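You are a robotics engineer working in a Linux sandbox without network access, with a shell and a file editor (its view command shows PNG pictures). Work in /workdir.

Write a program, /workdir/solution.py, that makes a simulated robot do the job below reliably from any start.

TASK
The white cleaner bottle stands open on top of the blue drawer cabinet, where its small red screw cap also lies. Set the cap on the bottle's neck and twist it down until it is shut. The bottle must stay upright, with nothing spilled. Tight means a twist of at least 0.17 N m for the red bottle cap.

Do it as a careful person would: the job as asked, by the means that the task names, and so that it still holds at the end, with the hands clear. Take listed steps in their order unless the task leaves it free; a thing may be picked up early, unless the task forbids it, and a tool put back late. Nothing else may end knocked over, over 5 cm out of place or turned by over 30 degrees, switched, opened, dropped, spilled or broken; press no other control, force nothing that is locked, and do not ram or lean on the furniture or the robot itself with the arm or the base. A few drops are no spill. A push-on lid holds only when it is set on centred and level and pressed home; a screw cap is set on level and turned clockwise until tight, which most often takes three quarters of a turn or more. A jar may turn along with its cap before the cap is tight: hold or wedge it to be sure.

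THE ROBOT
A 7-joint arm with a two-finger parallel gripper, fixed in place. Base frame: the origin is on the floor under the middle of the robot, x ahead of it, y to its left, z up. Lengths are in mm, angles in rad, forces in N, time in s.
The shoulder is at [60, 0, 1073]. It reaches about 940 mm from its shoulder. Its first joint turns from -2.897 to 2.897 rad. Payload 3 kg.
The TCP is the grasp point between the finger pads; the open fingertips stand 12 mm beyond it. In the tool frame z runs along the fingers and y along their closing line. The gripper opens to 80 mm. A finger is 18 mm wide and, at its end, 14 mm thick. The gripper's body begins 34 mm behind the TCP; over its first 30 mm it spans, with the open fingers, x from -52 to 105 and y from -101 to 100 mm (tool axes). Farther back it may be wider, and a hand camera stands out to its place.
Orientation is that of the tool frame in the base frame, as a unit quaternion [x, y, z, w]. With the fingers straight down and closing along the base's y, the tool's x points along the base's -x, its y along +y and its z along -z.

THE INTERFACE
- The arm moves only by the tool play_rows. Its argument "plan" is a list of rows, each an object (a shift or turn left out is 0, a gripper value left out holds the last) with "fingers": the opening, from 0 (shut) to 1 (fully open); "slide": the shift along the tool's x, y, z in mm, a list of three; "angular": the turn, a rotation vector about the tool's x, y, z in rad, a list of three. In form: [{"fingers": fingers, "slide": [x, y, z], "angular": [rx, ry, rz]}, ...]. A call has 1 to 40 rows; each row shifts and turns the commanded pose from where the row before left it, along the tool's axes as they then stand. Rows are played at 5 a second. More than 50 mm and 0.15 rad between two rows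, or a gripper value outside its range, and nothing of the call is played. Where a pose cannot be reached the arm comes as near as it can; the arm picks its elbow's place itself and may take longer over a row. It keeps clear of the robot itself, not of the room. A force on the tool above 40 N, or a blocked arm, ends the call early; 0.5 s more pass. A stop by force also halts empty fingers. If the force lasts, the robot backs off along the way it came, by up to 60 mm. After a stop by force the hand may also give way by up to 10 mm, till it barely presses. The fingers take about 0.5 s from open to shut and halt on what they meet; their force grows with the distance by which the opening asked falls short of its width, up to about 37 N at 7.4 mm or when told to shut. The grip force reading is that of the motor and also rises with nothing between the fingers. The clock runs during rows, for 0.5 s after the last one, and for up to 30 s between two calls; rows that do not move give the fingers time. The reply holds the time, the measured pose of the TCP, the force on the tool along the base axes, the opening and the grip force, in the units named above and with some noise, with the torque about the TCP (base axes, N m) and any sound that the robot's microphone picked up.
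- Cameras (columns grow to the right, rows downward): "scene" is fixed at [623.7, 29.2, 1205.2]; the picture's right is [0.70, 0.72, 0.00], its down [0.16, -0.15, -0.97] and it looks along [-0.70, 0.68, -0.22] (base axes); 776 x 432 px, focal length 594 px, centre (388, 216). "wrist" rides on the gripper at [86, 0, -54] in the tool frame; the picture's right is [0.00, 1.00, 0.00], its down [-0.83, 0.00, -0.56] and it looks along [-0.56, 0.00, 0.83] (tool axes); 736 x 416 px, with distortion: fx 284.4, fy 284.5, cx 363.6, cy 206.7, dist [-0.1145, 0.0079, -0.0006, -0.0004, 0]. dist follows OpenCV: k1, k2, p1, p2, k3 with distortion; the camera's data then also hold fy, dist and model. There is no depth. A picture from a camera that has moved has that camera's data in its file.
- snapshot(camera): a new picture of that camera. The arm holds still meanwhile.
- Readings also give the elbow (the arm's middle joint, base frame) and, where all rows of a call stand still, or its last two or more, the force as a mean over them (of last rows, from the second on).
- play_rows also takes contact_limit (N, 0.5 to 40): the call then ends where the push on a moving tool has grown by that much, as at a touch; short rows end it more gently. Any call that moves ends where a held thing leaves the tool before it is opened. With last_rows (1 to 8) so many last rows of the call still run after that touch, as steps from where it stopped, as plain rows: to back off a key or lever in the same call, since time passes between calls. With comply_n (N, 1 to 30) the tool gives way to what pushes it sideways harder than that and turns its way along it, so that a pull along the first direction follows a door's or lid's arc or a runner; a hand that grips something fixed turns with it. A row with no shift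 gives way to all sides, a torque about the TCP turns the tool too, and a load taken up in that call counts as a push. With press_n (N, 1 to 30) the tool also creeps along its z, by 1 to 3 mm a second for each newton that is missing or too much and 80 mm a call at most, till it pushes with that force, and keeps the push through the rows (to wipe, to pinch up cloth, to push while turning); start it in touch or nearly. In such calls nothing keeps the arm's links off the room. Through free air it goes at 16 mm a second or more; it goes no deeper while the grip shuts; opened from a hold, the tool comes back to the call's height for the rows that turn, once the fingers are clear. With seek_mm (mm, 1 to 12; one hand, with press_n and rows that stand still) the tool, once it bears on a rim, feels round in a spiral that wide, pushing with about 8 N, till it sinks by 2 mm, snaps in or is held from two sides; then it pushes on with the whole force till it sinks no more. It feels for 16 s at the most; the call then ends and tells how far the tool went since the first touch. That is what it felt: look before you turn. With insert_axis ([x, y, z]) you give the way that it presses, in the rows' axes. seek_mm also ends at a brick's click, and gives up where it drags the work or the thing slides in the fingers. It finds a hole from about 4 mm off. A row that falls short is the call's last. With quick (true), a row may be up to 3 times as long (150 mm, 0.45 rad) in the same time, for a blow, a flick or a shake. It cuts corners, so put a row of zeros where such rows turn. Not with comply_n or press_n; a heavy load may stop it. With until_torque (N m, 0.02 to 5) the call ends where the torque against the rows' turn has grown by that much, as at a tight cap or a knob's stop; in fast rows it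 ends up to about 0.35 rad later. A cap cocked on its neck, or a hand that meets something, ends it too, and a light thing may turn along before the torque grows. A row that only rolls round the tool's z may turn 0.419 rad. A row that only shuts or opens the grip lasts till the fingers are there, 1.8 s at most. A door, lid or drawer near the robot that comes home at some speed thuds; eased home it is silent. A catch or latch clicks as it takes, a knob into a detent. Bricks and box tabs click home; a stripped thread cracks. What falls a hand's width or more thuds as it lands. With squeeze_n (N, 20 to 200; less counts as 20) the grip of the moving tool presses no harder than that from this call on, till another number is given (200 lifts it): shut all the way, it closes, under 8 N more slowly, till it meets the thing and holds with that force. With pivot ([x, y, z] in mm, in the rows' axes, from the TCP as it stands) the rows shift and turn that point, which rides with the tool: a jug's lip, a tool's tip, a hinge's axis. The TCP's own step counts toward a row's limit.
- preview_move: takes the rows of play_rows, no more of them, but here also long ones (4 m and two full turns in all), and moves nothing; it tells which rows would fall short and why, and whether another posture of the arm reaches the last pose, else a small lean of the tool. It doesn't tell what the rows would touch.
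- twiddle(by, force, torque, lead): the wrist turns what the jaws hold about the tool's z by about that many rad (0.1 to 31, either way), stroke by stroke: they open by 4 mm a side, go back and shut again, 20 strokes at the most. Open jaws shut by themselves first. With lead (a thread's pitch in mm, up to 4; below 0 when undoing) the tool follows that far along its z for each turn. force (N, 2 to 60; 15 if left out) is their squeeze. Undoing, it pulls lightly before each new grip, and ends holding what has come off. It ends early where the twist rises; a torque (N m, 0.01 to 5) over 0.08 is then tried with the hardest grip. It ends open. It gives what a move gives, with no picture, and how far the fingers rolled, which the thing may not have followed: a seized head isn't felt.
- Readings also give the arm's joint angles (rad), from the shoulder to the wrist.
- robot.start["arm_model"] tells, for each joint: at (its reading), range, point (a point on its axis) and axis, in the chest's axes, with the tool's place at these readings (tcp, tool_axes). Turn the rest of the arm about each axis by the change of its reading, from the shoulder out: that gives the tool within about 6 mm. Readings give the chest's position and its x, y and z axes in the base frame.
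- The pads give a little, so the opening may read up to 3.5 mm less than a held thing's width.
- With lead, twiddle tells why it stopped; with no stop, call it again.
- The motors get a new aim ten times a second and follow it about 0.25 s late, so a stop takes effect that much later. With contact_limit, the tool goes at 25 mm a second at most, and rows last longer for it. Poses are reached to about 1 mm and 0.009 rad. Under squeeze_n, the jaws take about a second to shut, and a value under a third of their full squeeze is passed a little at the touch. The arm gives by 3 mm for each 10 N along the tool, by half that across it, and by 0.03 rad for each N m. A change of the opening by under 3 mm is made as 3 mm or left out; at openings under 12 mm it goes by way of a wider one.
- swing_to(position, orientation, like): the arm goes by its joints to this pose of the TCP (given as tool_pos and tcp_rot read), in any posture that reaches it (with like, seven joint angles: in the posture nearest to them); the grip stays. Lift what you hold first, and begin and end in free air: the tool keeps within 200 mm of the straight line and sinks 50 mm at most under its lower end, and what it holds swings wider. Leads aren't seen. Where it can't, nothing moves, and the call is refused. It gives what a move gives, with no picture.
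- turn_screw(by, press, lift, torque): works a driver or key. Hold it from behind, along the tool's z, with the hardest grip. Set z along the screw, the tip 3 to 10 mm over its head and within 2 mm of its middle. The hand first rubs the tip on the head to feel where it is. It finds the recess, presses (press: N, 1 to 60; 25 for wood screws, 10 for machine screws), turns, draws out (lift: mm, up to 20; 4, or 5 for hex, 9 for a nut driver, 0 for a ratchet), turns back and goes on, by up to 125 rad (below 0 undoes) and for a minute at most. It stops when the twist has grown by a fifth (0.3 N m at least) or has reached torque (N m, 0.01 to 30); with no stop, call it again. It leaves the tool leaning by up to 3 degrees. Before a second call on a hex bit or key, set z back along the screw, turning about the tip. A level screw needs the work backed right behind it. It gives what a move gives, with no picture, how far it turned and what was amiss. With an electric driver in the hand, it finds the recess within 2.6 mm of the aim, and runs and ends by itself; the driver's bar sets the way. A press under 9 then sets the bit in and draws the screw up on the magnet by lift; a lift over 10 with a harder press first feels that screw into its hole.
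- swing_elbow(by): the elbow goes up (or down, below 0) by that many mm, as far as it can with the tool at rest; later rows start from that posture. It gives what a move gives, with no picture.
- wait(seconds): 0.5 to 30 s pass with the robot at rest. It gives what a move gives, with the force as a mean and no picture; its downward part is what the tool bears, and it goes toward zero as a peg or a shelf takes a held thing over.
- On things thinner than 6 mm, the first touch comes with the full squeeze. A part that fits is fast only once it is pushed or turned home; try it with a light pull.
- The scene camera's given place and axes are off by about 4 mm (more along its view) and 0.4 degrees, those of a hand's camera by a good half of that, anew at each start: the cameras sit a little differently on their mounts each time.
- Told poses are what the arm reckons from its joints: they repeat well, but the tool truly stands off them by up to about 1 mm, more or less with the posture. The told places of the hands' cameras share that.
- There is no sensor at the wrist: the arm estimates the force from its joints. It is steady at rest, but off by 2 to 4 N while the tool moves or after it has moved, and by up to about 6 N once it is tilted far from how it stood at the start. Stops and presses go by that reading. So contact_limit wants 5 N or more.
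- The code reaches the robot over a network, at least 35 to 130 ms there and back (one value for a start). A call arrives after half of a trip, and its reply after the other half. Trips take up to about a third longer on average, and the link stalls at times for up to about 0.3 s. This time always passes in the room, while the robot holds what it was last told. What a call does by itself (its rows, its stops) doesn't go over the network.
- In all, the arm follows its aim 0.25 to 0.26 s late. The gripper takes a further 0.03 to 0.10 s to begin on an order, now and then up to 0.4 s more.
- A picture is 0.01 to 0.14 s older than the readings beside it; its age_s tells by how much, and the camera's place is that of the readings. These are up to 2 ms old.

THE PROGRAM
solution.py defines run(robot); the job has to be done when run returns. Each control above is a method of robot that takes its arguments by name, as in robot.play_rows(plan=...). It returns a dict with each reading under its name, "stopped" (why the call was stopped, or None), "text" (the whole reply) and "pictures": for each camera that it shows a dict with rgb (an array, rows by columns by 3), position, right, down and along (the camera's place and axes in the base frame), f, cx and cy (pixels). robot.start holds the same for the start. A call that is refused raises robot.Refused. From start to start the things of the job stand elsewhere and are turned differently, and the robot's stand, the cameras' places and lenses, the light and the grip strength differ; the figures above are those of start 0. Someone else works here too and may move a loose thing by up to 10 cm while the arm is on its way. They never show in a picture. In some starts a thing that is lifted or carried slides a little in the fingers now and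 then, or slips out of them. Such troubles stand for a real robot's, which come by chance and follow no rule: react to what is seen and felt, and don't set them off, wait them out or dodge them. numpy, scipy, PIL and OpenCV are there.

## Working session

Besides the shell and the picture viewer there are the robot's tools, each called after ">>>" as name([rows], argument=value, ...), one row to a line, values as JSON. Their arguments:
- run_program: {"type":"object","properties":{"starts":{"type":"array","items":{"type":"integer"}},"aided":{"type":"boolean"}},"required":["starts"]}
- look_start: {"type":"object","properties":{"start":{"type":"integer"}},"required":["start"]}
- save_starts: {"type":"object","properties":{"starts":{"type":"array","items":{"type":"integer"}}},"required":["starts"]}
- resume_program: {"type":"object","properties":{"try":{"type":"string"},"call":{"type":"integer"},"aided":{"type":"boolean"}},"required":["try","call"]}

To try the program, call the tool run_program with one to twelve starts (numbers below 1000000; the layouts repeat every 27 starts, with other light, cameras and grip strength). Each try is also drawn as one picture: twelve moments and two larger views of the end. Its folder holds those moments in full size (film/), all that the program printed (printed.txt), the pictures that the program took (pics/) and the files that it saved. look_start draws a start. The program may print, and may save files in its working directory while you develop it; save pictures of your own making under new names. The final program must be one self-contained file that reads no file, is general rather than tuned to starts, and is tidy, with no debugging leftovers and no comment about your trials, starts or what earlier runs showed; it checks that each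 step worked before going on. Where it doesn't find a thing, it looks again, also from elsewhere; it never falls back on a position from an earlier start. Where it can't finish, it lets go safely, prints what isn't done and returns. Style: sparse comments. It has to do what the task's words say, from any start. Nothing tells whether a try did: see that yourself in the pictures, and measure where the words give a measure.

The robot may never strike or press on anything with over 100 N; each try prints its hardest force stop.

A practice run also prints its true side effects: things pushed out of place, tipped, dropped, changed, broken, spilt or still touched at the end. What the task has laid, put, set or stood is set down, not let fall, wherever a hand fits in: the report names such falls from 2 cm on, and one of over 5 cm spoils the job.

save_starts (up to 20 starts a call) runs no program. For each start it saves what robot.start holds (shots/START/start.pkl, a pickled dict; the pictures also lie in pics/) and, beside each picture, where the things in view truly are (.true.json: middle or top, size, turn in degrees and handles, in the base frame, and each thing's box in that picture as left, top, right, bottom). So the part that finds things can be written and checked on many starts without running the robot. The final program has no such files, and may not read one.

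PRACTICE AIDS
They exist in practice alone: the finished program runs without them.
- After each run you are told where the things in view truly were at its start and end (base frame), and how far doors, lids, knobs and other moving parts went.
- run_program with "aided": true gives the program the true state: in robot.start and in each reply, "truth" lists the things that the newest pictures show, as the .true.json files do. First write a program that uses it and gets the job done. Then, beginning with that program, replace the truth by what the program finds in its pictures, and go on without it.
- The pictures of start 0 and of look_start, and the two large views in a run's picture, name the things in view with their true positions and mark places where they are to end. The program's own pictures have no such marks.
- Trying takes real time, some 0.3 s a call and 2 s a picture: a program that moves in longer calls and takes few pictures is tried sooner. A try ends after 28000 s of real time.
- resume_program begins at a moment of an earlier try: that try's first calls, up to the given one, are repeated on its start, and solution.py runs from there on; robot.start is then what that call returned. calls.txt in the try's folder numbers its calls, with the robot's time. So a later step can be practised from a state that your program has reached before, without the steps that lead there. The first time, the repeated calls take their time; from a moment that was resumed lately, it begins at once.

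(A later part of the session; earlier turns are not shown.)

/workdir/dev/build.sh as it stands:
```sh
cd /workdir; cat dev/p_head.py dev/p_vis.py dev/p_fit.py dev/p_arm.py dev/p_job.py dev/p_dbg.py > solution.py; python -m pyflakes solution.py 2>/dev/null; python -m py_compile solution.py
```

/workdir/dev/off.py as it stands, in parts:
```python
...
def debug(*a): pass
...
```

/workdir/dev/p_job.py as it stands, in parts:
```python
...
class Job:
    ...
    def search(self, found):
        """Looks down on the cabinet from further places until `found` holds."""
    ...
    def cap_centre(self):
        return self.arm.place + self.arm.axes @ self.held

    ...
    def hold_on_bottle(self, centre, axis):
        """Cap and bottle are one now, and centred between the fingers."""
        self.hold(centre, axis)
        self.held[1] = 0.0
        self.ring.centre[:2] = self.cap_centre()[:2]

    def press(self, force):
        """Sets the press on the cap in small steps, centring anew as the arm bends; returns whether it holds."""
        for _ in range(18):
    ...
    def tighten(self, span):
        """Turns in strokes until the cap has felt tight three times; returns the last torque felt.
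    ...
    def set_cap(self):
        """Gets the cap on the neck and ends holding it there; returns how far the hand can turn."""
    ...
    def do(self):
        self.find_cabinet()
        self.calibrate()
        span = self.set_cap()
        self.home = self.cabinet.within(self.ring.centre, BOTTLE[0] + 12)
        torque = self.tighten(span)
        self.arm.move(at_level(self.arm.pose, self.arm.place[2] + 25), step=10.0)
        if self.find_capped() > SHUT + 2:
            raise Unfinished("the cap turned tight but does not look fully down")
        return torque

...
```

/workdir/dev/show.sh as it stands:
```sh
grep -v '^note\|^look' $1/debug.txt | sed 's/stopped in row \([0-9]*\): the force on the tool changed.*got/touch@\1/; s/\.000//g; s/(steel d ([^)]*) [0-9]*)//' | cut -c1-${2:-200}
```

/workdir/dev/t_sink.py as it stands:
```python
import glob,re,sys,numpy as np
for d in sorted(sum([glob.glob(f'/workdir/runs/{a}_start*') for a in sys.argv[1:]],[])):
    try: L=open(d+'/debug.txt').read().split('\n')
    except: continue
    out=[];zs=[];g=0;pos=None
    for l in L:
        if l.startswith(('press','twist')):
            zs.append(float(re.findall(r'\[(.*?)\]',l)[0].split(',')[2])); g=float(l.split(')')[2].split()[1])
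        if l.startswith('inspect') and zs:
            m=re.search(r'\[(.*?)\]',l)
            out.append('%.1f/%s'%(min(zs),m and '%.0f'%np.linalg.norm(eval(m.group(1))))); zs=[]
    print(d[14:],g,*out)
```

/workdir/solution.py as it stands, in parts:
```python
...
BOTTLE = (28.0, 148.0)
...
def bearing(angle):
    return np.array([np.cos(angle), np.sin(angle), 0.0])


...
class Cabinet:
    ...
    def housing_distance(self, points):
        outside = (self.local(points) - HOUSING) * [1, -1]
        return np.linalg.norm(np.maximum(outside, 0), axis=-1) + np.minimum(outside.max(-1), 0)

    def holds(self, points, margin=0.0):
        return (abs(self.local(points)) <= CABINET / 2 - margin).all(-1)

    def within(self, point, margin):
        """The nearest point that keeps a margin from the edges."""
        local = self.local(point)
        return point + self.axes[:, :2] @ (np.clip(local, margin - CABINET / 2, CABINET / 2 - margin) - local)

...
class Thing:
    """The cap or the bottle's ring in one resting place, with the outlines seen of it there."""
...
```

>>> run_program(starts=[313,321,320,324,325,326,327,328,329,330,331,332], aided=true)

```text
start 313: the program ran to its end; ended at 291 s after 173 calls; force stops 0; side effects: none; picture: runs/037_start313/film.png
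truly, at the start (base frame, mm): cleaner bottle middle [147.0, 683.0, 874.0], turned 103.0 degrees; sponge middle [-90.0, 580.0, 736.0]
truly, at the end (base frame, mm): cleaner bottle middle [146.0, 683.0, 874.0], turned 80.0 degrees; red bottle cap middle [146.0, 683.0, 944.0], turned 52.0 degrees; steel dish middle [384.0, 770.0, 825.0], turned 0.0 degrees; blue wiping cloth middle [292.0, 482.0, 801.0], its own corners [[166.0, 360.0, 801.0], [405.0, 355.0, 802.0], [412.0, 597.0, 801.0], [173.0, 601.0, 801.0]], 100% lying open; tub lid middle [-90.0, 750.0, 776.0], turned 0.0 degrees
truly, parts that move: top cabinet drawer slides from 0 (shut) to 420 (open) mm: 0 at the start, 0 to 0 on the way, 0 at the end
The cap is on the bottle and tight, at about 0.24 N m.

start 321: the program ran to its end; ended at 299 s after 186 calls; force stops 1, the hardest at 40 N; side effects: none; picture: runs/037_start321/film.png
truly, at the start (base frame, mm): cleaner bottle middle [337.0, 383.0, 874.0], turned -168.0 degrees; steel dish middle [293.0, 477.0, 825.0], turned -135.0 degrees
truly, at the end (base frame, mm): cleaner bottle middle [327.0, 389.0, 874.0], turned 170.0 degrees; red bottle cap middle [327.0, 389.0, 944.0], turned 141.0 degrees; steel dish middle [293.0, 477.0, 825.0], turned -135.0 degrees
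The cap is on the bottle and tight, at about 0.18 N m.

start 320: the program ran to its end; ended at 245 s after 142 calls; force stops 0; side effects: none; picture: runs/037_start320/film.png
truly, at the start (base frame, mm): cleaner bottle middle [317.0, 702.0, 874.0], turned 91.0 degrees; sponge middle [-40.0, 580.0, 736.0]
truly, at the end (base frame, mm): cleaner bottle middle [319.0, 705.0, 874.0], turned 69.0 degrees; red bottle cap middle [319.0, 705.0, 944.0], turned -149.0 degrees; steel dish middle [320.0, 856.0, 825.0], turned 0.0 degrees; blue wiping cloth middle [342.0, 482.0, 801.0], its own corners [[216.0, 360.0, 801.0], [455.0, 355.0, 802.0], [462.0, 597.0, 801.0], [223.0, 601.0, 801.0]], 100% lying open
truly, parts that move: top cabinet drawer slides from 0 (shut) to 420 (open) mm: 0 at the start, 0 to 0 on the way, 0 at the end
The cap is on the bottle and tight, at about 0.18 N m.

start 324: the program ran to its end; ended at 282 s after 162 calls; force stops 0; side effects: none; picture: runs/037_start324/film.png
truly, at the start (base frame, mm): cleaner bottle middle [71.0, 594.0, 874.0], turned -27.0 degrees; blue wiping cloth middle [242.0, 482.0, 801.0], its own corners [[116.0, 360.0, 801.0], [355.0, 355.0, 802.0], [362.0, 597.0, 801.0], [123.0, 601.0, 801.0]], 100% lying open; red bottle cap middle [261.0, 670.0, 808.0], turned 0.0 degrees; steel dish middle [381.0, 770.0, 825.0], turned 0.0 degrees; top cabinet drawer middle [240.0, 474.0, 670.0], slid to 0.0 (shut 0.0, open 420.0)
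truly, at the end (base frame, mm): cleaner bottle middle [68.0, 595.0, 874.0], turned -61.0 degrees; red bottle cap middle [68.0, 595.0, 944.0], turned 49.0 degrees; blue wiping cloth middle [242.0, 482.0, 801.0], its own corners [[116.0, 360.0, 801.0], [355.0, 355.0, 802.0], [362.0, 597.0, 801.0], [123.0, 601.0, 801.0]], 100% lying open; tub lid middle [-140.0, 750.0, 776.0], turned 0.0 degrees; sponge middle [-140.0, 580.0, 736.0]
truly, parts that move: top cabinet drawer slides from 0 (shut) to 420 (open) mm: 0 at the start, 0 to 0 on the way, 0 at the end
The cap is on the bottle and tight, at about 0.23 N m.

start 325: the program ran to its end; ended at 243 s after 147 calls; force stops 0; side effects: none; picture: runs/037_start325/film.png
truly, at the start (base frame, mm): cleaner bottle middle [45.0, 755.0, 874.0], turned -135.0 degrees; blue wiping cloth middle [242.0, 482.0, 801.0], its own corners [[116.0, 360.0, 801.0], [355.0, 355.0, 802.0], [362.0, 597.0, 801.0], [123.0, 601.0, 801.0]], 100% lying open; red bottle cap middle [153.0, 670.0, 808.0], turned 0.0 degrees; steel dish middle [273.0, 770.0, 825.0], turned 0.0 degrees
truly, at the end (base frame, mm): cleaner bottle middle [48.0, 756.0, 874.0], turned -157.0 degrees; red bottle cap middle [48.0, 756.0, 944.0], turned 130.0 degrees; steel dish middle [273.0, 770.0, 825.0], turned 0.0 degrees; tub lid middle [-140.0, 750.0, 776.0], turned 0.0 degrees; parts tub middle [-140.0, 750.0, 749.0], turned 0.0 degrees; label printer plug middle [-140.0, 925.0, 753.0], turned 0.0 degrees
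truly, parts that move: print button slides from 0 (shut) to 3 (open) mm: -0 at the start, -0 to -0 on the way, -0 at the end
The cap is on the bottle and tight, at about 0.26 N m.

start 326: the program ran to its end; ended at 288 s after 166 calls; force stops 0; side effects: none; picture: runs/037_start326/film.png
truly, at the start (base frame, mm): cleaner bottle middle [203.0, 692.0, 874.0], turned -136.0 degrees; blue wiping cloth middle [242.0, 482.0, 801.0], its own corners [[116.0, 360.0, 801.0], [355.0, 355.0, 802.0], [362.0, 597.0, 801.0], [123.0, 601.0, 801.0]], 100% lying open
truly, at the end (base frame, mm): cleaner bottle middle [200.0, 695.0, 874.0], turned -176.0 degrees; red bottle cap middle [200.0, 695.0, 944.0], turned -159.0 degrees; steel dish middle [220.0, 812.0, 825.0], turned 0.0 degrees; blue wiping cloth middle [242.0, 482.0, 801.0], its own corners [[116.0, 360.0, 801.0], [355.0, 355.0, 802.0], [362.0, 597.0, 801.0], [123.0, 601.0, 801.0]], 100% lying open
truly, parts that move: top cabinet drawer slides from 0 (shut) to 420 (open) mm: 0 at the start, 0 to 0 on the way, 0 at the end
The cap is on the bottle and tight, at about 0.24 N m.

start 327: the program ran to its end; ended at 254 s after 144 calls; force stops 0; side effects: none; picture: runs/037_start327/film.png
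truly, at the start (base frame, mm): cleaner bottle middle [135.0, 754.0, 874.0], turned -147.0 degrees; red bottle cap middle [117.0, 670.0, 808.0], turned 0.0 degrees; blue wiping cloth middle [292.0, 482.0, 801.0], its own corners [[166.0, 360.0, 801.0], [405.0, 355.0, 802.0], [412.0, 597.0, 801.0], [173.0, 601.0, 801.0]], 100% lying open
truly, at the end (base frame, mm): cleaner bottle middle [134.0, 756.0, 874.0], turned -171.0 degrees; red bottle cap middle [134.0, 756.0, 944.0], turned 146.0 degrees; steel dish middle [237.0, 770.0, 825.0], turned 0.0 degrees; tub lid middle [-90.0, 750.0, 776.0], turned 0.0 degrees; parts tub middle [-90.0, 750.0, 749.0], turned 0.0 degrees; blue wiping cloth middle [292.0, 482.0, 801.0], its own corners [[166.0, 360.0, 801.0], [405.0, 355.0, 802.0], [412.0, 597.0, 801.0], [173.0, 601.0, 801.0]], 100% lying open
truly, parts that move: print button slides from 0 (shut) to 3 (open) mm: -0 at the start, -0 to -0 on the way, -0 at the end
The cap is on the bottle and tight, at about 0.23 N m.

start 328: the program ran to its end; ended at 304 s after 192 calls; force stops 0; side effects: none; picture: runs/037_start328/film.png
truly, at the start (base frame, mm): cleaner bottle middle [461.0, 665.0, 874.0], turned 94.0 degrees
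truly, at the end (base frame, mm): cleaner bottle middle [458.0, 662.0, 874.0], turned 67.0 degrees; red bottle cap middle [458.0, 662.0, 944.0], turned 161.0 degrees; steel dish middle [451.0, 820.0, 825.0], turned 0.0 degrees; blue wiping cloth middle [292.0, 532.0, 801.0], its own corners [[166.0, 410.0, 801.0], [405.0, 405.0, 802.0], [412.0, 647.0, 801.0], [173.0, 651.0, 801.0]], 100% lying open
truly, parts that move: top cabinet drawer slides from 0 (shut) to 420 (open) mm: 0 at the start, 0 to 0 on the way, 0 at the end
The cap is on the bottle and tight, at about 0.20 N m.

start 329: the program ran to its end; ended at 277 s after 162 calls; force stops 0; side effects: none; picture: runs/037_start329/film.png
truly, at the start (base frame, mm): cleaner bottle middle [233.0, 717.0, 874.0], turned 64.0 degrees
truly, at the end (base frame, mm): cleaner bottle middle [236.0, 714.0, 874.0], turned 41.0 degrees; red bottle cap middle [236.0, 714.0, 944.0], turned -148.0 degrees; steel dish middle [275.0, 820.0, 825.0], turned 0.0 degrees; blue wiping cloth middle [342.0, 532.0, 801.0], its own corners [[216.0, 410.0, 801.0], [455.0, 405.0, 802.0], [462.0, 647.0, 801.0], [223.0, 651.0, 801.0]], 100% lying open; tub lid middle [-40.0, 800.0, 776.0], turned 0.0 degrees
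truly, parts that move: top cabinet drawer slides from 0 (shut) to 420 (open) mm: 0 at the start, 0 to 0 on the way, 0 at the end; middle cabinet drawer slides from 0 (shut) to 420 (open) mm: 0 at the start, 0 to 0 on the way, 0 at the end
The cap is on the bottle and tight, at about 0.23 N m.

start 330: the program ran to its end; ended at 761 s after 497 calls; force stops 0; side effects: none; picture: runs/037_start330/film.png
truly, at the start (base frame, mm): cleaner bottle middle [18.0, 820.0, 874.0], turned 132.0 degrees
truly, at the end (base frame, mm): cleaner bottle middle [22.0, 817.0, 874.0], turned 96.0 degrees; red bottle cap middle [22.0, 817.0, 944.0], turned 112.0 degrees; tub lid middle [-140.0, 800.0, 776.0], turned 0.0 degrees; steel dish middle [220.0, 889.0, 825.0], turned 0.0 degrees; parts tub middle [-140.0, 800.0, 749.0], turned 0.0 degrees; sponge middle [-140.0, 630.0, 736.0]; blue wiping cloth middle [242.0, 532.0, 801.0], its own corners [[116.0, 410.0, 801.0], [355.0, 405.0, 802.0], [362.0, 647.0, 801.0], [123.0, 651.0, 801.0]], 100% lying open
truly, parts that move: top cabinet drawer slides from 0 (shut) to 420 (open) mm: 0 at the start, 0 to 0 on the way, 0 at the end; print button slides from 0 (shut) to 3 (open) mm: -0 at the start, -0 to -0 on the way, -0 at the end; label printer lid turns from 0 (shut) to 100 (open) degrees: -0 at the start, -0 to -0 on the way, -0 at the end
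The cap is on the bottle and tight, at about 0.23 N m.

start 331: the program ran to its end; ended at 464 s after 301 calls; force stops 1, the hardest at 40 N; side effects: none; picture: runs/037_start331/film.png
truly, at the start (base frame, mm): cleaner bottle middle [26.0, 685.0, 874.0], turned 126.0 degrees; sponge middle [-140.0, 580.0, 736.0]
truly, at the end (base frame, mm): cleaner bottle middle [29.0, 683.0, 874.0], turned 86.0 degrees; red bottle cap middle [29.0, 683.0, 944.0], turned 133.0 degrees; tub lid middle [-140.0, 750.0, 776.0], turned 0.0 degrees; parts tub middle [-140.0, 750.0, 749.0], turned 0.0 degrees; blue wiping cloth middle [242.0, 482.0, 801.0], its own corners [[116.0, 360.0, 801.0], [355.0, 355.0, 802.0], [362.0, 597.0, 801.0], [123.0, 601.0, 801.0]], 100% lying open; sponge middle [-140.0, 580.0, 736.0]
truly, parts that move: top cabinet drawer slides from 0 (shut) to 420 (open) mm: 0 at the start, 0 to 0 on the way, 0 at the end; print button slides from 0 (shut) to 3 (open) mm: -0 at the start, -0 to -0 on the way, -0 at the end
The cap is on the bottle and tight, at about 0.25 N m.

start 332: the program ran to its end; ended at 423 s after 259 calls; force stops 0; side effects: none; picture: runs/037_start332/film.png
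truly, at the start (base frame, mm): cleaner bottle middle [239.0, 758.0, 874.0], turned -155.0 degrees; blue wiping cloth middle [292.0, 482.0, 801.0], its own corners [[166.0, 360.0, 801.0], [405.0, 355.0, 802.0], [412.0, 597.0, 801.0], [173.0, 601.0, 801.0]], 100% lying open
truly, at the end (base frame, mm): cleaner bottle middle [239.0, 761.0, 874.0], turned 176.0 degrees; red bottle cap middle [239.0, 761.0, 944.0], turned 110.0 degrees; steel dish middle [432.0, 770.0, 825.0], turned 0.0 degrees; blue wiping cloth middle [292.0, 482.0, 801.0], its own corners [[166.0, 360.0, 801.0], [405.0, 355.0, 802.0], [412.0, 597.0, 801.0], [173.0, 601.0, 801.0]], 100% lying open
truly, parts that move: top cabinet drawer slides from 0 (shut) to 420 (open) mm: 0 at the start, 0 to 0 on the way, 0 at the end
The cap is on the bottle and tight, at about 0.24 N m.
```

```bash
cd /workdir; python dev/sum.py 037 | cut -c1-900; python dev/t_sink.py 037
```

```text
start313 G t23 t23 t23 t23 t23 t14 | | g.02/.51 (230) g.07/.42 (247) g.24/.30 (261) g.23/.35 (262) g.24/.73 (263) | OK 0.24 N m.
start320 G t14 | | g.04/.20 (231) g.03/.79 (248) g.22/.17 (261) g.23/1.05 (262) g.18/.83 (261) | OK 0.18 N m.
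start321 G s t14 H [B@94s>330,390 t0] | | STOP( stopped in row 4: the force on the tool pass) g.03/.22 (235) | g.13/.15 (251) g.20/.24 (258) g.20/.91 (263) g.18/.62 (263) | OK 0.18 N m.
start324 G t15 | | g.01/.87 (233) g.11/.47 (250) g.24/1.08 (259) g.21/1.14 (261) g.15/1.04 (260) g.23/1.37 (261) | OK 0.23 N m.
start325 G t13 | | g.04/.38 (232) g.06/.63 (249) g.22/.44 (260) g.20/.40 (261) g.26/.36 (262) | OK 0.26 N m.
start326 G t25 t25 t16 | | g-.01/.62 (232) g.11/.07 (249) g.17/.35 (260) g.27/.43 (263) g.22/.88 (263) g.17/.90 (263) g.24/1.11 (263) | OK 0.24 N m.
start327 G s t15 | | g.02/.66 (232) g.11/.25 (248) g.22/.23 (262) g.28/.09 (263) g.23/.23 (263) | OK 0.23 N m.
start328 G t25 t25 t16 | | g.02/.21 (232) | g.10/.15 (249) g.25/.10 (262) g.23/.63 (262) g.20/.58 (262) | OK 0.20 N m.
start329 G t24 t14 | | g.02/.25 (233) g.13/.28 (250) g.19/.52 (258) g.23/.52 (263) g.15/.58 (263) g.23/.67 (264) | OK 0.23 N m.
start330 G t15 H | H | | g.05/.32 (236) | | g.15/.61 (251) | g.20/.04 (258) g.14/.92 (259) | g.19/.42 (258) | g.05/.71 (259) | g.17/1.38 (259) H | g.16/.50 (259) | | g.23/.10 (259) | OK 0.23 N m.
start331 G t25 t25 t25 t24 t26 t25 t25 t25 t25 t16 | | g.05/.46 (230) g.08/1.14 (247) STOP( stopped in row 2: the force on the tool pass) g.17/1.78 (257) | g.14/1.20 (258) g.20/1.59 (259) | g.21/.15 (262) g.25/1.05 (262) | OK 0.25 N m.
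start332 G s t24 t25 t15 | | g.02/.81 (229) g.06/.57 (246) g.14/.26 (258) | g.14/.80 (259) g.21/.49 (261) | g.19/.22 (261) | g.24/.42 (261) | OK 0.24 N m.
037_start313 44.1 14.0/2 12.1/1 11.8/2
037_start320 20.4 13.7/2 12.1/0 8.8/1
037_start321 36.1 14.1/1 12.8/2 11.8/1 11.3/1
037_start324 34.1 14.0/2 12.3/1 11.3/1
037_start325 30.2 13.9/1 12.2/2 10.6/1
037_start326 44.8 13.9/1 12.3/2 11.5/1
037_start327 32.2 13.9/1 12.3/1 11.0/1
037_start328 26.2 14.0/2 12.0/1 7.2/2 10.5/1
037_start329 23.8 13.9/2 12.1/2 9.6/0
037_start330 22.5 13.7/7 12.2/1 8.7/2 8.0/1 8.3/1 8.8/1 4.8/0 6.6/1 2.9/1 5.1/1 4.1/1 5.8/1 8.8/2
037_start331 28.3 13.9/1 12.7/3 11.6/1 11.7/1 11.9/1
037_start332 23.9 13.4/1 12.6/1 7.8/1 8.4/0 8.5/1 12.2/1
```

```bash
cd /workdir && sh dev/show.sh runs/037_start330 170 | grep -v '^settle' | awk '/^gauge/{c++} c>=1' | awk '!/^press [0-9]\.|^press -|^press [0-9] /' | grep -v '^press 35.*[ -][0-9]\.[0-9]00) (' | awk '!(/^press 35/ && $0 ~ / 1[0-9]\.[0-9]00\) \(/)' | head -150
```

```text
gauge 0.050 0.320 (2.400 -1.100 30.900)
TRUE rel 236 bottle 130 (21 819 874) 0 cap 169 (21 819 944) 0
TRUE rel 236 bottle 130 (21 819 874) 0 cap 169 (20 819 944) 0
PIC 250.200 ([22.0, 818.9, 976.9] 5.667 -0.353) -1.222 ((cleaner (21 819 874) 0) (red bot (21 819 944) 0) )
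inspect 0.657 ([-0.296, -0.656, 0.0] 0.220) (11.884 0.403)
press 35 [-0.01, 0.0, 12.5] [0.001, -0.002] (0.900 -1.600 5) (0.240 0.140 -0.020) 28.700 22.800 None
press 35 [0.09, 0.1, 12.5] [0.001, -0.002] (0.800 -1.900 8) (0.170 0.140 -0.030) 28.700 22.800 None
press 35 [0.01, 0.88, 12.4] [-0.002, 0.001] (1.100 -3.800 21.400) (0.120 0.080 0.010) 28.700 23 None
press 35 [-0.01, 0.4, 12.4] [0.001, -0.002] (1.100 -1.500 23.900) (0.130 0.070 -0.050) 28.700 23.100 None
press 35 [-0.01, 0.4, 12.4] [0.001, -0.002] (0.900 -2 26.600) (0.100 0.060 -0.070) 28.700 22.600 None
press 35 [0.19, 0.13, 12.2] [-0.0, -0.006] (1.200 -0.400 28.900) (0.120 0.110 -0.080) 28.700 22.700 None
press 35 [0.17, 0.12, 12.1] [0.002, -0.005] (1.100 -0.300 32) (0.120 0.120 -0.130) 28.700 22.800 None
press 35 [0.03, 0.0, 11.2] [-0.005, -0.002] (0.600 -0.400 32.200) (0.140 0.110 -0.150) 28.700 22.800 None
press 35 [-0.126, 0.474, 9.8] [0.002, 0.002] (1.300 -1.200 31.900) (0.220 0.060 -0.190) 28.700 23.400 None
press 35 [-0.026, 0.074, 8.3] [0.002, 0.002] (1 -1.500 32.700) (0.200 0.120 -0.160) 28.700 22.700 None
TRUE rel 235 bottle 130 (21 819 874) 0 cap 170 (21 819 944) 0
PIC 300.400 ([21.0, 818.5, 976.8] 5.664 -0.350) -1.223 ((cleaner (21 819 874) 0) (red bot (21 819 944) 0) )
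inspect 0.645 ([-0.751, 0.02, 0.0] 0.169) (11.927 0.373)
press 35 [0.01, 0.25, 12.7] [0.0, -0.004] (1 1.400 18) (0.110 0.020 -0.110) 28.700 22.900 None
press 35 [0.12, 0.36, 12.6] [-0.0, -0.005] (1.100 1.100 20.800) (0.010 0.040 -0.100) 28.700 22.700 None
press 35 [0.21, 0.45, 12.6] [0.0, -0.003] (1.400 0.300 24) (0.130 0.010 -0.070) 28.700 22.900 None
press 35 [0.2, 0.56, 12.5] [0.002, -0.006] (1.600 -0.600 26.700) (0.110 0.010 -0.080) 28.700 22.600 None
press 35 [0.13, 0.51, 12.5] [-0.002, 0.002] (1.500 0.900 28.900) (0.300 0.090 0.030) 28.700 23.300 None
press 35 [0.12, 0.46, 12.3] [-0.0, -0.005] (1.400 -0.100 32.700) (0.210 0.050 -0.030) 28.700 22.400 None
press 35 [0.2, 0.15, 12.2] [0.002, -0.003] (0.800 3.300 31.500) (0.090 0.090 -0.030) 28.700 22.900 None
press 35 [0.04, 0.085, 9.698] [-0.003, 0.005] (0.800 1.400 31.600) (0.080 0.130 -0.090) 28.700 22.700 None
press 35 [0.214, -0.055, 9.101] [0.0, -0.003] (0.600 2.700 32.700) (0.140 0.090 -0.030) 28.700 23 None
press 35 [0.21, 0.132, 9.101] [0.001, -0.001] (0.400 0.900 33.900) (0.060 0.070 -0.020) 28.700 23 None
turned 4.500
twist 0.300 [0.394, -0.167, 8.902] [0.002, -0.002] (0.600 3.300 32.300) (0.190 0.050 0.190) 28.700 22.200 None
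gauge 0.150 0.613 (0.200 1.900 32.600)
TRUE rel 251 bottle 129 (21 818 874) 0 cap 153 (21 818 944) 0
TRUE rel 251 bottle 129 (20 818 874) 0 cap 153 (20 818 944) 0
PIC 359.300 ([19.7, 817.8, 973.5] 5.669 -0.349) -1.222 ((cleaner (20 818 874) 0) (red bot (20 818 944) 0) )
inspect 0.696 ([-0.805, -0.937, 0.0] 0.225) (11.856 0.451)
press 35 [0.35, 0.65, 12.2] [-0.004, -0.003] (-0.800 -1.400 20.100) (0.010 0.230 0.120) 29 22.500 None
press 35 [0.43, 0.44, 12.1] [-0.001, -0.002] (-0.600 0.600 22.400) (0.060 0.050 0.110) 29 22.800 None
press 35 [0.43, 0.45, 12.0] [-0.002, -0.004] (-0.600 0.300 23.700) (0.060 0.060 0.110) 29 23 None
press 35 [0.62, 0.57, 12.1] [-0.001, -0.006] (-0.600 -0.600 26.900) (-0.030 0.290 0.130) 29 23 None
press 35 [0.41, 0.53, 12.1] [0.001, -0.001] (0.700 0.200 29.100) (0.180 0.180 0.090) 29 23 None
press 35 [0.51, 0.44, 12.0] [0.001, -0.003] (0.500 0.500 31.800) (0.160 0.180 0.070) 29 23.200 None
press 35 [0.51, -0.16, 11.1] [0.001, -0.003] (0.700 1.500 32.300) (0.320 0.100 0.080) 29 23.400 None
press 35 [0.41, 0.14, 11.0] [0.001, -0.002] (2 -0.700 33.700) (0.320 0.150 0.030) 29 22.900 None
turned 4.650
twist 0.150 [0.22, 0.05, 10.8] [0.002, 0.001] (1.600 -1.400 35.900) (0.310 -0.100 0.170) 29 23.300 None
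gauge 0.200 0.044 (1.200 -1.600 35.600)
TRUE rel 258 bottle 127 (20 817 874) 0 cap 144 (20 817 943) 0
turned 4.800
twist 0.150 [-0.448, -0.813, 4.898] [0.002, 0.012] (4.300 -0.800 25.900) (0.150 0.260 0.300) 29.300 23 None
gauge 0.140 0.921 (3.900 -0.700 25.900)
TRUE rel 259 bottle 123 (19 817 874) 0 cap 139 (19 817 944) 0
TRUE rel 259 bottle 123 (20 817 874) 0 cap 139 (19 818 944) 0
PIC 428.200 ([20.1, 818.0, 976.9] 5.662 -0.352) -1.220 ((cleaner (20 818 874) 0) (red bot (20 818 944) 0) )
inspect 0.729 ([-0.032, -0.107, 0.0] 0.189) (11.747 0.287)
press 35 [0.07, 0.21, 12.4] [0.003, -0.003] (-0.200 -2.500 22.400) (0.010 0.150 0) 28.700 23 None
press 35 [0.46, 0.29, 12.4] [0.003, -0.001] (-0.300 -3.100 23.600) (0.100 0.090 0.020) 28.700 22.200 None
press 35 [0.39, 0.18, 12.4] [-0.001, 0.0] (0.200 -2.600 26.200) (0.120 0.220 -0.080) 28.700 22.600 None
press 35 [0.39, 0.28, 12.4] [-0.001, 0.0] (0 -2.500 29) (0.090 0.240 -0.070) 28.700 23.300 None
press 35 [0.23, 0.29, 12.4] [-0.005, -0.001] (0.900 -2.400 31.700) (0.060 0.190 -0.070) 29 23.300 None
press 35 [0.21, 0.29, 12.3] [-0.003, -0.001] (1 -2.700 33.100) (0.050 0.170 -0.080) 29 22.600 None
press 35 [-0.46, 0.61, 11.2] [0.007, -0.004] (0.700 -3.100 31.100) (0.090 0.160 -0.150) 29 22.600 None
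press 35 [-0.4, 0.3, 11.0] [-0.001, -0.002] (0.200 -1.600 32.700) (0.260 0.190 -0.110) 29 22.900 None
press 35 [-0.22, 0.2, 11.0] [0.001, -0.002] (-0.800 -1.500 34.100) (0.240 0.200 -0.120) 29 23.200 None
turned 4.950
twist 0.150 [0.281, -0.546, 7.201] [0.001, 0.004] (1.300 -1.200 28.700) (0.040 0.040 0.210) 29 22.900 None
gauge 0.190 0.425 (1 -1.200 27.700)
TRUE rel 258 bottle 118 (20 817 874) 0 cap 135 (20 817 943) 0
TRUE rel 258 bottle 118 (20 818 874) 0 cap 135 (20 818 944) 0
PIC 482.200 ([20.2, 818.7, 974.5] 5.658 -0.348) -1.213 ((cleaner (20 817 874) 0) (red bot (20 817 944) 0) )
inspect 0.696 ([-0.123, -0.929, 0.0] 0.200) (11.640 0.322)
press 35 [0.3, 0.41, 12.2] [-0.001, -0.002] (1.600 -2 22.200) (-0.090 0.180 0.020) 29 23.200 None
press 35 [0.3, 0.41, 12.2] [-0.001, -0.002] (1.900 -0.700 23.800) (0.060 0.140 -0.030) 29 23.600 None
press 35 [0.3, 0.31, 12.1] [-0.001, -0.002] (1.400 -0.100 24.800) (0.170 0.050 0.050) 29 22.300 None
press 35 [0.29, 0.42, 12.1] [0.001, -0.003] (1.200 -0.100 26.300) (0.140 0.100 0.160) 29 22.700 None
press 35 [0.19, 0.32, 12.1] [0.001, -0.002] (3 0.900 29.800) (0.160 0.040 0) 29 22.200 None
press 35 [0.07, 0.32, 12.0] [0.003, -0.003] (3.100 0.400 32.600) (0.120 0.060 0) 29 23 None
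press 35 [0.01, 0.08, 10.1] [-0.001, 0.002] (2.100 0.900 31.200) (0.140 0.030 0.130) 29 23 None
press 35 [-0.0, -0.0, 10.1] [0.0, -0.0] (2.300 1 32.300) (0.130 0.030 0.130) 29 22.600 None
press 35 [-0.0, -0.0, 10.1] [0.0, -0.0] (1.900 0.800 33.600) (0.110 0.050 0.130) 29 23 None
turned 5.100
twist 0.150 [0.219, -0.592, 3.1] [-0.002, -0.0] (1.900 1.100 25.800) (0.150 0 0.070) 28.700 22.500 None
gauge 0.050 0.716 (1.900 0.500 25.600)
TRUE rel 259 bottle 117 (19 816 874) 0 cap 133 (19 816 944) 0
TRUE rel 259 bottle 117 (19 817 874) 0 cap 133 (19 817 944) 0
PIC 536.100 ([20.3, 817.2, 977.3] 5.664 -0.348) -1.213 ((cleaner (19 817 874) 0) (red bot (19 817 944) 0) )
inspect 0.770 ([-0.877, -0.866, 0.0] 0.243) (11.608 0.340)
press 35 [0.1, 0.0, 12.4] [-0.0, -0.0] (1.700 -1.100 9) (-0.020 0.270 0.080) 29 23.200 None
press 35 [0.07, 0.42, 12.4] [0.003, -0.003] (1.400 -3.800 20) (-0.160 0.290 0.080) 29 23 None
press 35 [-0.01, 0.32, 12.4] [0.001, -0.003] (1.500 -2.100 21.300) (-0.050 0.360 0.090) 29 23.100 None
press 35 [0.1, 0.33, 12.3] [0.001, -0.004] (1.500 -2.300 24.100) (-0.060 0.340 0.100) 29 22.700 None
press 35 [0.11, 0.43, 12.3] [-0.001, -0.004] (1.900 -2.200 26.200) (0.120 0.400 0.110) 29 23.400 None
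press 35 [0.11, 0.33, 12.3] [-0.001, -0.004] (1.800 -2.100 29.100) (0.090 0.390 0.110) 29 22.800 None
press 35 [0.39, 0.68, 12.3] [0.001, 0.002] (2.600 -3.500 31.900) (0.110 0.270 0.080) 29 23 None
press 35 [0.4, 0.4, 12.2] [-0.0, -0.0] (3.100 -0.900 33.200) (0.090 0.290 0.110) 29 23 None
press 35 [0.7, 0.11, 10.9] [-0.0, -0.002] (2.800 -0.400 32.400) (-0.030 0.260 0) 29 23.400 None
press 35 [0.5, 0.11, 10.9] [-0.0, -0.002] (3.900 -0.100 32.900) (-0.050 0.240 0.020) 29 22.900 None
press 35 [0.4, 0.11, 10.8] [-0.0, -0.002] (4 -0.400 34.100) (-0.050 0.240 0.020) 29 23.300 None
turned 5.400
twist 0.300 [-1.054, -0.979, 5.6] [-0.003, 0.0] (3.300 -1.600 26.200) (0.130 0.310 0.250) 29 23.400 None
gauge 0.170 1.380 (3 -1.400 25.800)
TRUE rel 259 bottle 108 (17 816 874) 0 cap 124 (17 816 943) 0
TRUE rel 259 bottle 108 (18 816 874) 0 cap 124 (18 816 944) 0
HOME [3.908, 3.749, 0.0] (1.400 -1.200 3.400) None
TRUE rel 259 bottle 108 (24 820 874) 0 cap 124 (24 820 944) 0
PIC 592 ([23.0, 819.3, 977.3] 5.556 -0.351) -1.127 ((cleaner (24 820 874) 0) (red bot (24 820 944) 0) )
inspect 0.657 ([0.813, -0.329, 0.0] 0.165) (11.721 0.380)
press 35 [0.28, 0.19, 12.4] [0.001, 0.0] (0.500 0.900 7) (0.050 0.230 0.170) 29 23.500 None
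press 35 [0.2, 0.2, 12.4] [-0.001, -0.001] (0.300 0.400 16) (0.120 0.310 0.160) 29 23.200 None
press 35 [0.1, 0.3, 12.3] [-0.001, -0.001] (1.800 -0.600 19) (0.060 0.240 0.180) 29 22.600 None
press 35 [0.19, 0.13, 12.3] [-0.0, -0.006] (1.500 1 20.900) (0.030 0.270 0.100) 29 23.900 None
press 35 [0.29, 0.31, 12.2] [0.0, -0.003] (1.300 0.400 23.800) (0.040 0.160 0.110) 29 23.800 None
press 35 [0.29, 0.33, 12.2] [-0.0, -0.005] (1.100 0.200 26.400) (0.010 0.140 0.110) 29 23.800 None
press 35 [0.39, 0.78, 11.7] [0.0, 0.001] (0.800 0.100 28.800) (-0.020 0.150 0.120) 29 22.900 None
press 35 [0.1, 0.4, 10.5] [-0.001, -0.002] (1.400 2.300 28.200) (0.020 0.050 0.120) 29 22.900 None
press 35 [0.3, 0.4, 10.5] [-0.001, -0.002] (0.200 1.600 31.100) (-0.020 0.070 0.110) 29 23 None
press 35 [0.09, 0.14, 10.4] [-0.001, -0.007] (1.400 3.700 33.800) (0.030 0.070 0.130) 29 23 None
turned 5.550
twist 0.150 [-0.076, -0.607, 4.302] [-0.001, 0.003] (1 -1 26.800) (0.210 -0.090 0.300) 29.300 23 None
gauge 0.160 0.500 (0.900 -0.600 26.300)
TRUE rel 259 bottle 104 (23 819 874) 0 cap 120 (23 819 944) 0
TRUE rel 259 bottle 104 (23 819 874) 0 cap 120 (23 819 944) 0
PIC 652.100 ([23.8, 819.7, 977.3] 5.561 -0.352) -1.129 ((cleaner (23 819 874) 0) (red bot (23 819 944) 0) )
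inspect 0.679 ([-0.856, -1.06, 0.0] 0.156) (11.716 0.382)
press 35 [0.1, 0.4, 12.4] [-0.001, -0.002] (2.400 -0.100 9) (-0.060 0.160 0.260) 29 23.300 None
press 35 [0.23, 0.46, 12.2] [-0.005, 0.005] (3.300 0.200 22.300) (0.200 0.330 0.150) 29 23.200 None
press 35 [0.28, 0.39, 12.1] [0.002, 0.0] (2.300 0.200 25.500) (0.090 0.110 0.210) 29 22.700 None
press 35 [0.16, 0.23, 11.9] [0.004, -0.005] (2 2.300 28.300) (0.150 0.080 0.210) 29 22.500 None
press 35 [-0.08, 0.21, 10.2] [-0.003, -0.002] (2 1.100 28.800) (0.110 0.070 0.100) 29 23.400 None
press 35 [-0.09, 0.3, 10.1] [-0.003, -0.001] (2.200 0.100 31.400) (0.090 0.040 0.060) 29 23.300 None
press 35 [-0.09, 0.3, 10.0] [-0.003, -0.001] (2.300 -0.300 32.600) (0.080 0.040 0.060) 29 22.900 None
press 35 [0.148, -0.213, 6.0] [0.006, 0.001] (2.700 3.600 28.400) (0.160 0.050 0.180) 29.300 22.700 None
TRUE rel 259 bottle 103 (22 818 874) 0 cap 119 (22 818 944) 0
PIC 697.100 ([23.6, 819.0, 976.8] 5.662 -0.355) -1.218 ((cleaner (22 818 874) 0) (red bot (22 818 944) 0) )
inspect 0.696 ([-1.467, -0.223, 0.0] 0.243) (11.821 0.334)
press 35 [0.11, 0.22, 12.4] [-0.001, -0.002] (-0.400 -1.600 22.700) (-0.160 0.200 0.070) 28.700 23.200 None
press 35 [0.11, 0.33, 12.3] [-0.001, -0.004] (-0.500 -2.400 25.500) (-0.180 0.180 0.070) 28.700 23.100 None
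press 35 [0.19, 0.32, 12.3] [0.001, -0.003] (0 -1.300 28.100) (-0.020 0.160 0.140) 28.700 23 None
press 35 [0.19, 0.32, 12.3] [0.001, -0.003] (0.100 -1.700 30.800) (-0.050 0.160 0.150) 28.700 22.900 None
press 35 [0.18, 0.54, 12.2] [0.002, -0.005] (0 -2.600 33.300) (-0.030 0.160 0.150) 28.700 23.200 None
press 35 [0.23, 0.31, 12.2] [-0.005, -0.001] (0 -0.400 33.100) (0.100 0.240 0.170) 28.700 23.300 None
press 35 [0.22, 0.3, 11.7] [-0.002, 0.0] (1.100 0.100 33.400) (0.120 0.160 0.180) 28.700 22.700 None
press 35 [0.02, 0.2, 11.0] [-0.002, 0.0] (1.400 0.300 33.800) (0.130 0.160 0.200) 28.700 23.700 None
turned 5.700
twist 0.150 [0.206, -0.163, 8.901] [-0.003, 0.006] (1.400 -0.600 30.500) (0.030 0.070 0.340) 28.700 22.900 None
gauge 0.230 0.108 (1 -0.500 29.700)
TRUE rel 259 bottle 96 (22 817 874) 0 cap 112 (22 817 944) 0
TRUE rel 259 bottle 96 (22 817 874) 0 cap 112 (22 817 944) 0
PIC 757.300 ([20.5, 818.2, 971.7] 5.508 -0.354) -1.098 ((cleaner (22 817 874) 0) (red bot (22 817 944) 0) )
inspect 0.663 ([0.082, -1.619, 0.0] 0.142) (11.655 0.437)
```

```bash
cd /workdir && cat dev/moved.py; ls runs/037_start330 runs/037_start330/pics | head -40; head -c 1500 runs/037_start330/calls.txt
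```

```text
import glob,json,re,os,numpy as np
for d in sorted(glob.glob('/workdir/runs/*_start*')):
    s=int(d.split('start')[1])
    if not os.path.exists(d+'/debug.txt'): continue
    L=[l for l in open(d+'/debug.txt') if l.startswith('PIC')]
    true={}
    for s2 in (s,s%27,s%27+108):
        for f in glob.glob(f'/workdir/shots/{s2}/pics/*.true.json'):
            j=json.load(open(f))
            j=j if isinstance(j,list) else j.get('things',j)
            for t in j:
                if isinstance(t,dict) and 'centre' in t: true.setdefault(t['name'][:7],t['centre'])
    out=[]
    for n in ('cleaner','red bot','steel d'):
        P=[]
        for l in L:
            m=re.search(n+r' \((.*?)\)',l)
            if m: P.append([float(x) for x in m.group(1).split()])
        if P:
            P=np.array(P)
            d0=np.linalg.norm(P[0][:2]-true[n][:2]) if n in true else -1
            if n=='red bot': P=P[P[:,2]<816]
            out.append(f'{n} {d0:.0f} {np.ptp(P[:,:2],axis=0).max() if len(P) else 0:.0f}')
    if out: print(d.split('/')[-1],out)
runs/037_start330:
calls.txt
debug.txt
film
film.png
pics
printed.txt
solution.py

runs/037_start330/pics:
000_scene.json
000_scene.png
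000_wrist.json
000_wrist.png
006_wrist.json
006_wrist.png
008_wrist.json
008_wrist.png
011_wrist.json
011_wrist.png
013_wrist.json
013_wrist.png
016_wrist.json
016_wrist.png
018_wrist.json
018_wrist.png
023_wrist.json
023_wrist.png
026_wrist.json
026_wrist.png
028_wrist.json
028_wrist.png
030_wrist.json
030_wrist.png
034_wrist.json
034_wrist.png
037_wrist.json
037_wrist.png
039_wrist.json
039_wrist.png
1 8.4 s play_rows
2 8.5 s preview_move
3 10.2 s play_rows
4 11.3 s play_rows
5 11.4 s snapshot
6 13.4 s play_rows
7 13.4 s snapshot
8 15.4 s play_rows
9 15.4 s snapshot
10 20.1 s play_rows
11 20.2 s snapshot
12 23.2 s play_rows
13 23.2 s snapshot
14 26.1 s play_rows
15 26.2 s snapshot
16 27.0 s preview_move
17 30.8 s play_rows
18 31.9 s play_rows
19 32.0 s snapshot
20 38.9 s play_rows
21 39.0 s snapshot
22 41.7 s play_rows
23 41.8 s snapshot
24 43.1 s play_rows
25 43.2 s snapshot
26 46.1 s play_rows
27 50.0 s play_rows
28 50.0 s snapshot
29 51.4 s play_rows
30 51.4 s snapshot
31 52.8 s play_rows
32 52.8 s snapshot
33 54.5 s play_rows
34 57.1 s play_rows
35 57.1 s snapshot
36 57.3 s snapshot
37 58.7 s play_rows
38 60.0 s play_rows
39 61.4 s play_rows
40 62.7 s play_rows
41 65.3 s play_rows
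42 66.6 s play_rows
43 69.1 s play_rows
44 70.3 s play_rows
45 72.8 s play_rows
46 75.5 s play_rows
47 76.8 s play_rows
48 78.2 s play_rows
49 79.5 s play_rows
50 80.9 s play_rows
51 80.9 s snapshot
52 82.8 s play_rows
53 82.9 s snapshot
54 86.9 s play_rows
55 88.3 s play_rows
56 94.0 s play_rows
57 96.1 s play_rows
58 96.2 s snapshot
59 98.5 s play_rows
60 100.0 s play_rows
61 101.6 s play_rows
62 102.7 s play_rows
63 104.0 s play_rows
64 105.4 s play_rows
65 106.7 s play_rows
66 108.1 s play_rows
67 109.2 s play_rows
68 111.8 s play_rows
69 112.9 s play_rows
70 115.6 s play_rows
71 116.5 s play_rows
72 119.1 s play_rows
73 120.4 s play_rows
74 121.8 s play_rows
75 123.1 s play_rows
76 124.
```

```bash
cd /workdir && python dev/moved.py | awk -F"[][]" '{print $1,$2}' | tr -d "'," | awk '{ if ($3>8||$4>12||$7>8||$8>8||$11>8||$12>8) print }'; python dev/moved.py | wc -l
```

```text
020_start12  cleaner 0 0 red bot -1 119 steel d 0 0
020_start17  cleaner 0 13 red bot -1 0 steel d -1 0
021_start24  cleaner 0 8 red bot -1 232 steel d -1 0
022_start5  cleaner 0 16 red bot -1 0 steel d -1 0
022_start7  cleaner 0 11 red bot -1 116 steel d -1 0
023_start5  cleaner 0 1 red bot -1 261 steel d -1 0
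024_start11  cleaner 0 13 red bot -1 1 steel d -1 0
024_start14  cleaner 0 17 red bot -1 0 steel d -1 0
024_start5  cleaner 0 17 red bot -1 1 steel d -1 0
026_start11  cleaner 0 18 red bot -1 0 steel d -1 0
026_start15  cleaner 0 0 red bot -1 85 steel d -1 0
026_start22  cleaner 0 11 red bot 0 245 steel d 0 0
029_start15  cleaner 0 8 red bot -1 11 steel d -1 0
029_start24  cleaner 0 4 red bot -1 57 steel d -1 0
030_start0  cleaner 0 5 red bot -1 252 steel d -1 0
030_start1  cleaner 0 2 red bot -1 191 steel d -1 0
030_start2  cleaner 0 4 red bot -1 235 steel d -1 0
030_start25  cleaner 0 1 red bot 0 193 steel d 0 0
033_start308  cleaner 0 16 red bot -1 0 steel d -1 0
034_start313  cleaner 0 0 red bot -1 124 steel d -1 0
034_start320  cleaner 0 19 red bot 0 0 steel d -1 0
034_start321  cleaner 0 0 red bot -1 110 steel d -1 0
87
```

```bash
cd /workdir && cat > dev/moved2.py <<'E'
import glob,re,os,collections
T=collections.defaultdict(lambda: collections.defaultdict(list))
for d in sorted(glob.glob('/workdir/runs/*_start*')):
    s=int(d.split('start')[1])
    if not os.path.exists(d+'/debug.txt'): continue
    L=[l for l in open(d+'/debug.txt') if l.startswith('PIC')]
    if not L or float(L[0].split()[1])>40: continue
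    for n in ('cleaner','red bot','steel d'):
        for l in L:
            m=re.search(n+r' \((.*?)\)',l)
            if m: T[s%27,n][tuple(round(float(x)) for x in m.group(1).split())].append(s); break
for k in sorted(T):
    if len(T[k])>1: print(k,dict(T[k]))
print(len(T))
E
python dev/moved2.py
```

```text
(24, 'red bot') {(308, 633, 808): [24, 24, 24], (307, 633, 808): [321, 321]}
81
```

```bash
cd /workdir && python - <<'E'
def sub(path, pairs):
    s=open(path).read()
    for a,b in pairs:
        assert s.count(a)==1,(a,s.count(a))
        s=s.replace(a,b)
    open(path,'w').write(s)
sub('dev/p_job.py',[
('''        self.ring.centre[:2] = self.cap_centre()[:2]
''','''        self.ring.centre[:2] = self.cap_centre()[:2]
        if self.home is None or np.linalg.norm((self.home - self.ring.centre)[:2]) > 30:
            self.home = self.cabinet.within(self.ring.centre, BOTTLE[0] + 12)
'''),
('''        span = self.set_cap()
        self.home = self.cabinet.within(self.ring.centre, BOTTLE[0] + 12)
        torque = self.tighten(span)
''','''        torque = self.tighten(self.set_cap())
'''),
])
E
cat > dev/p_shift.py <<'E'

_rng = None
def _displace(job, thing, tag):
    global _rng
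    if _rng is None: _rng = np.random.default_rng(int(abs(job.robot.start["pictures"]["wrist"]["f"]) * 1000))
    while True:
        centre = thing.centre + _rng.uniform(70, 100) * bearing(_rng.uniform(0, 7))
        if job.cabinet.holds(centre, 30) and job.cabinet.housing_distance(centre) > 90: break
    debug("SHIFT", tag, centre - thing.centre)
    return Thing(thing.size, thing.level, centre, thing.axis)
def _once(name, change):
    old = getattr(Job, name)
    def new(self, *a):
        if not hasattr(self, "_" + name):
            setattr(self, "_" + name, True); change(self)
        return old(self, *a)
    setattr(Job, name, new)
def _ring(tag):
    def change(job):
        job.ring = _displace(job, job.ring, tag)
        if job.home is not None: job.home = job.ring.centre.copy()
    return change
def _cap(job):
    if job.cap: job.cap = _displace(job, job.cap, "cap")
_once("calibrate", lambda job: job.ring and _ring("calib")(job))
_once("pick", _cap)
_once("hover", _ring("hover"))
_once("regrip", _ring("regrip"))
E
sh dev/build.sh; cat dev/p_shift.py >> solution.py; python -m py_compile solution.py
```

```text
(no output)
```

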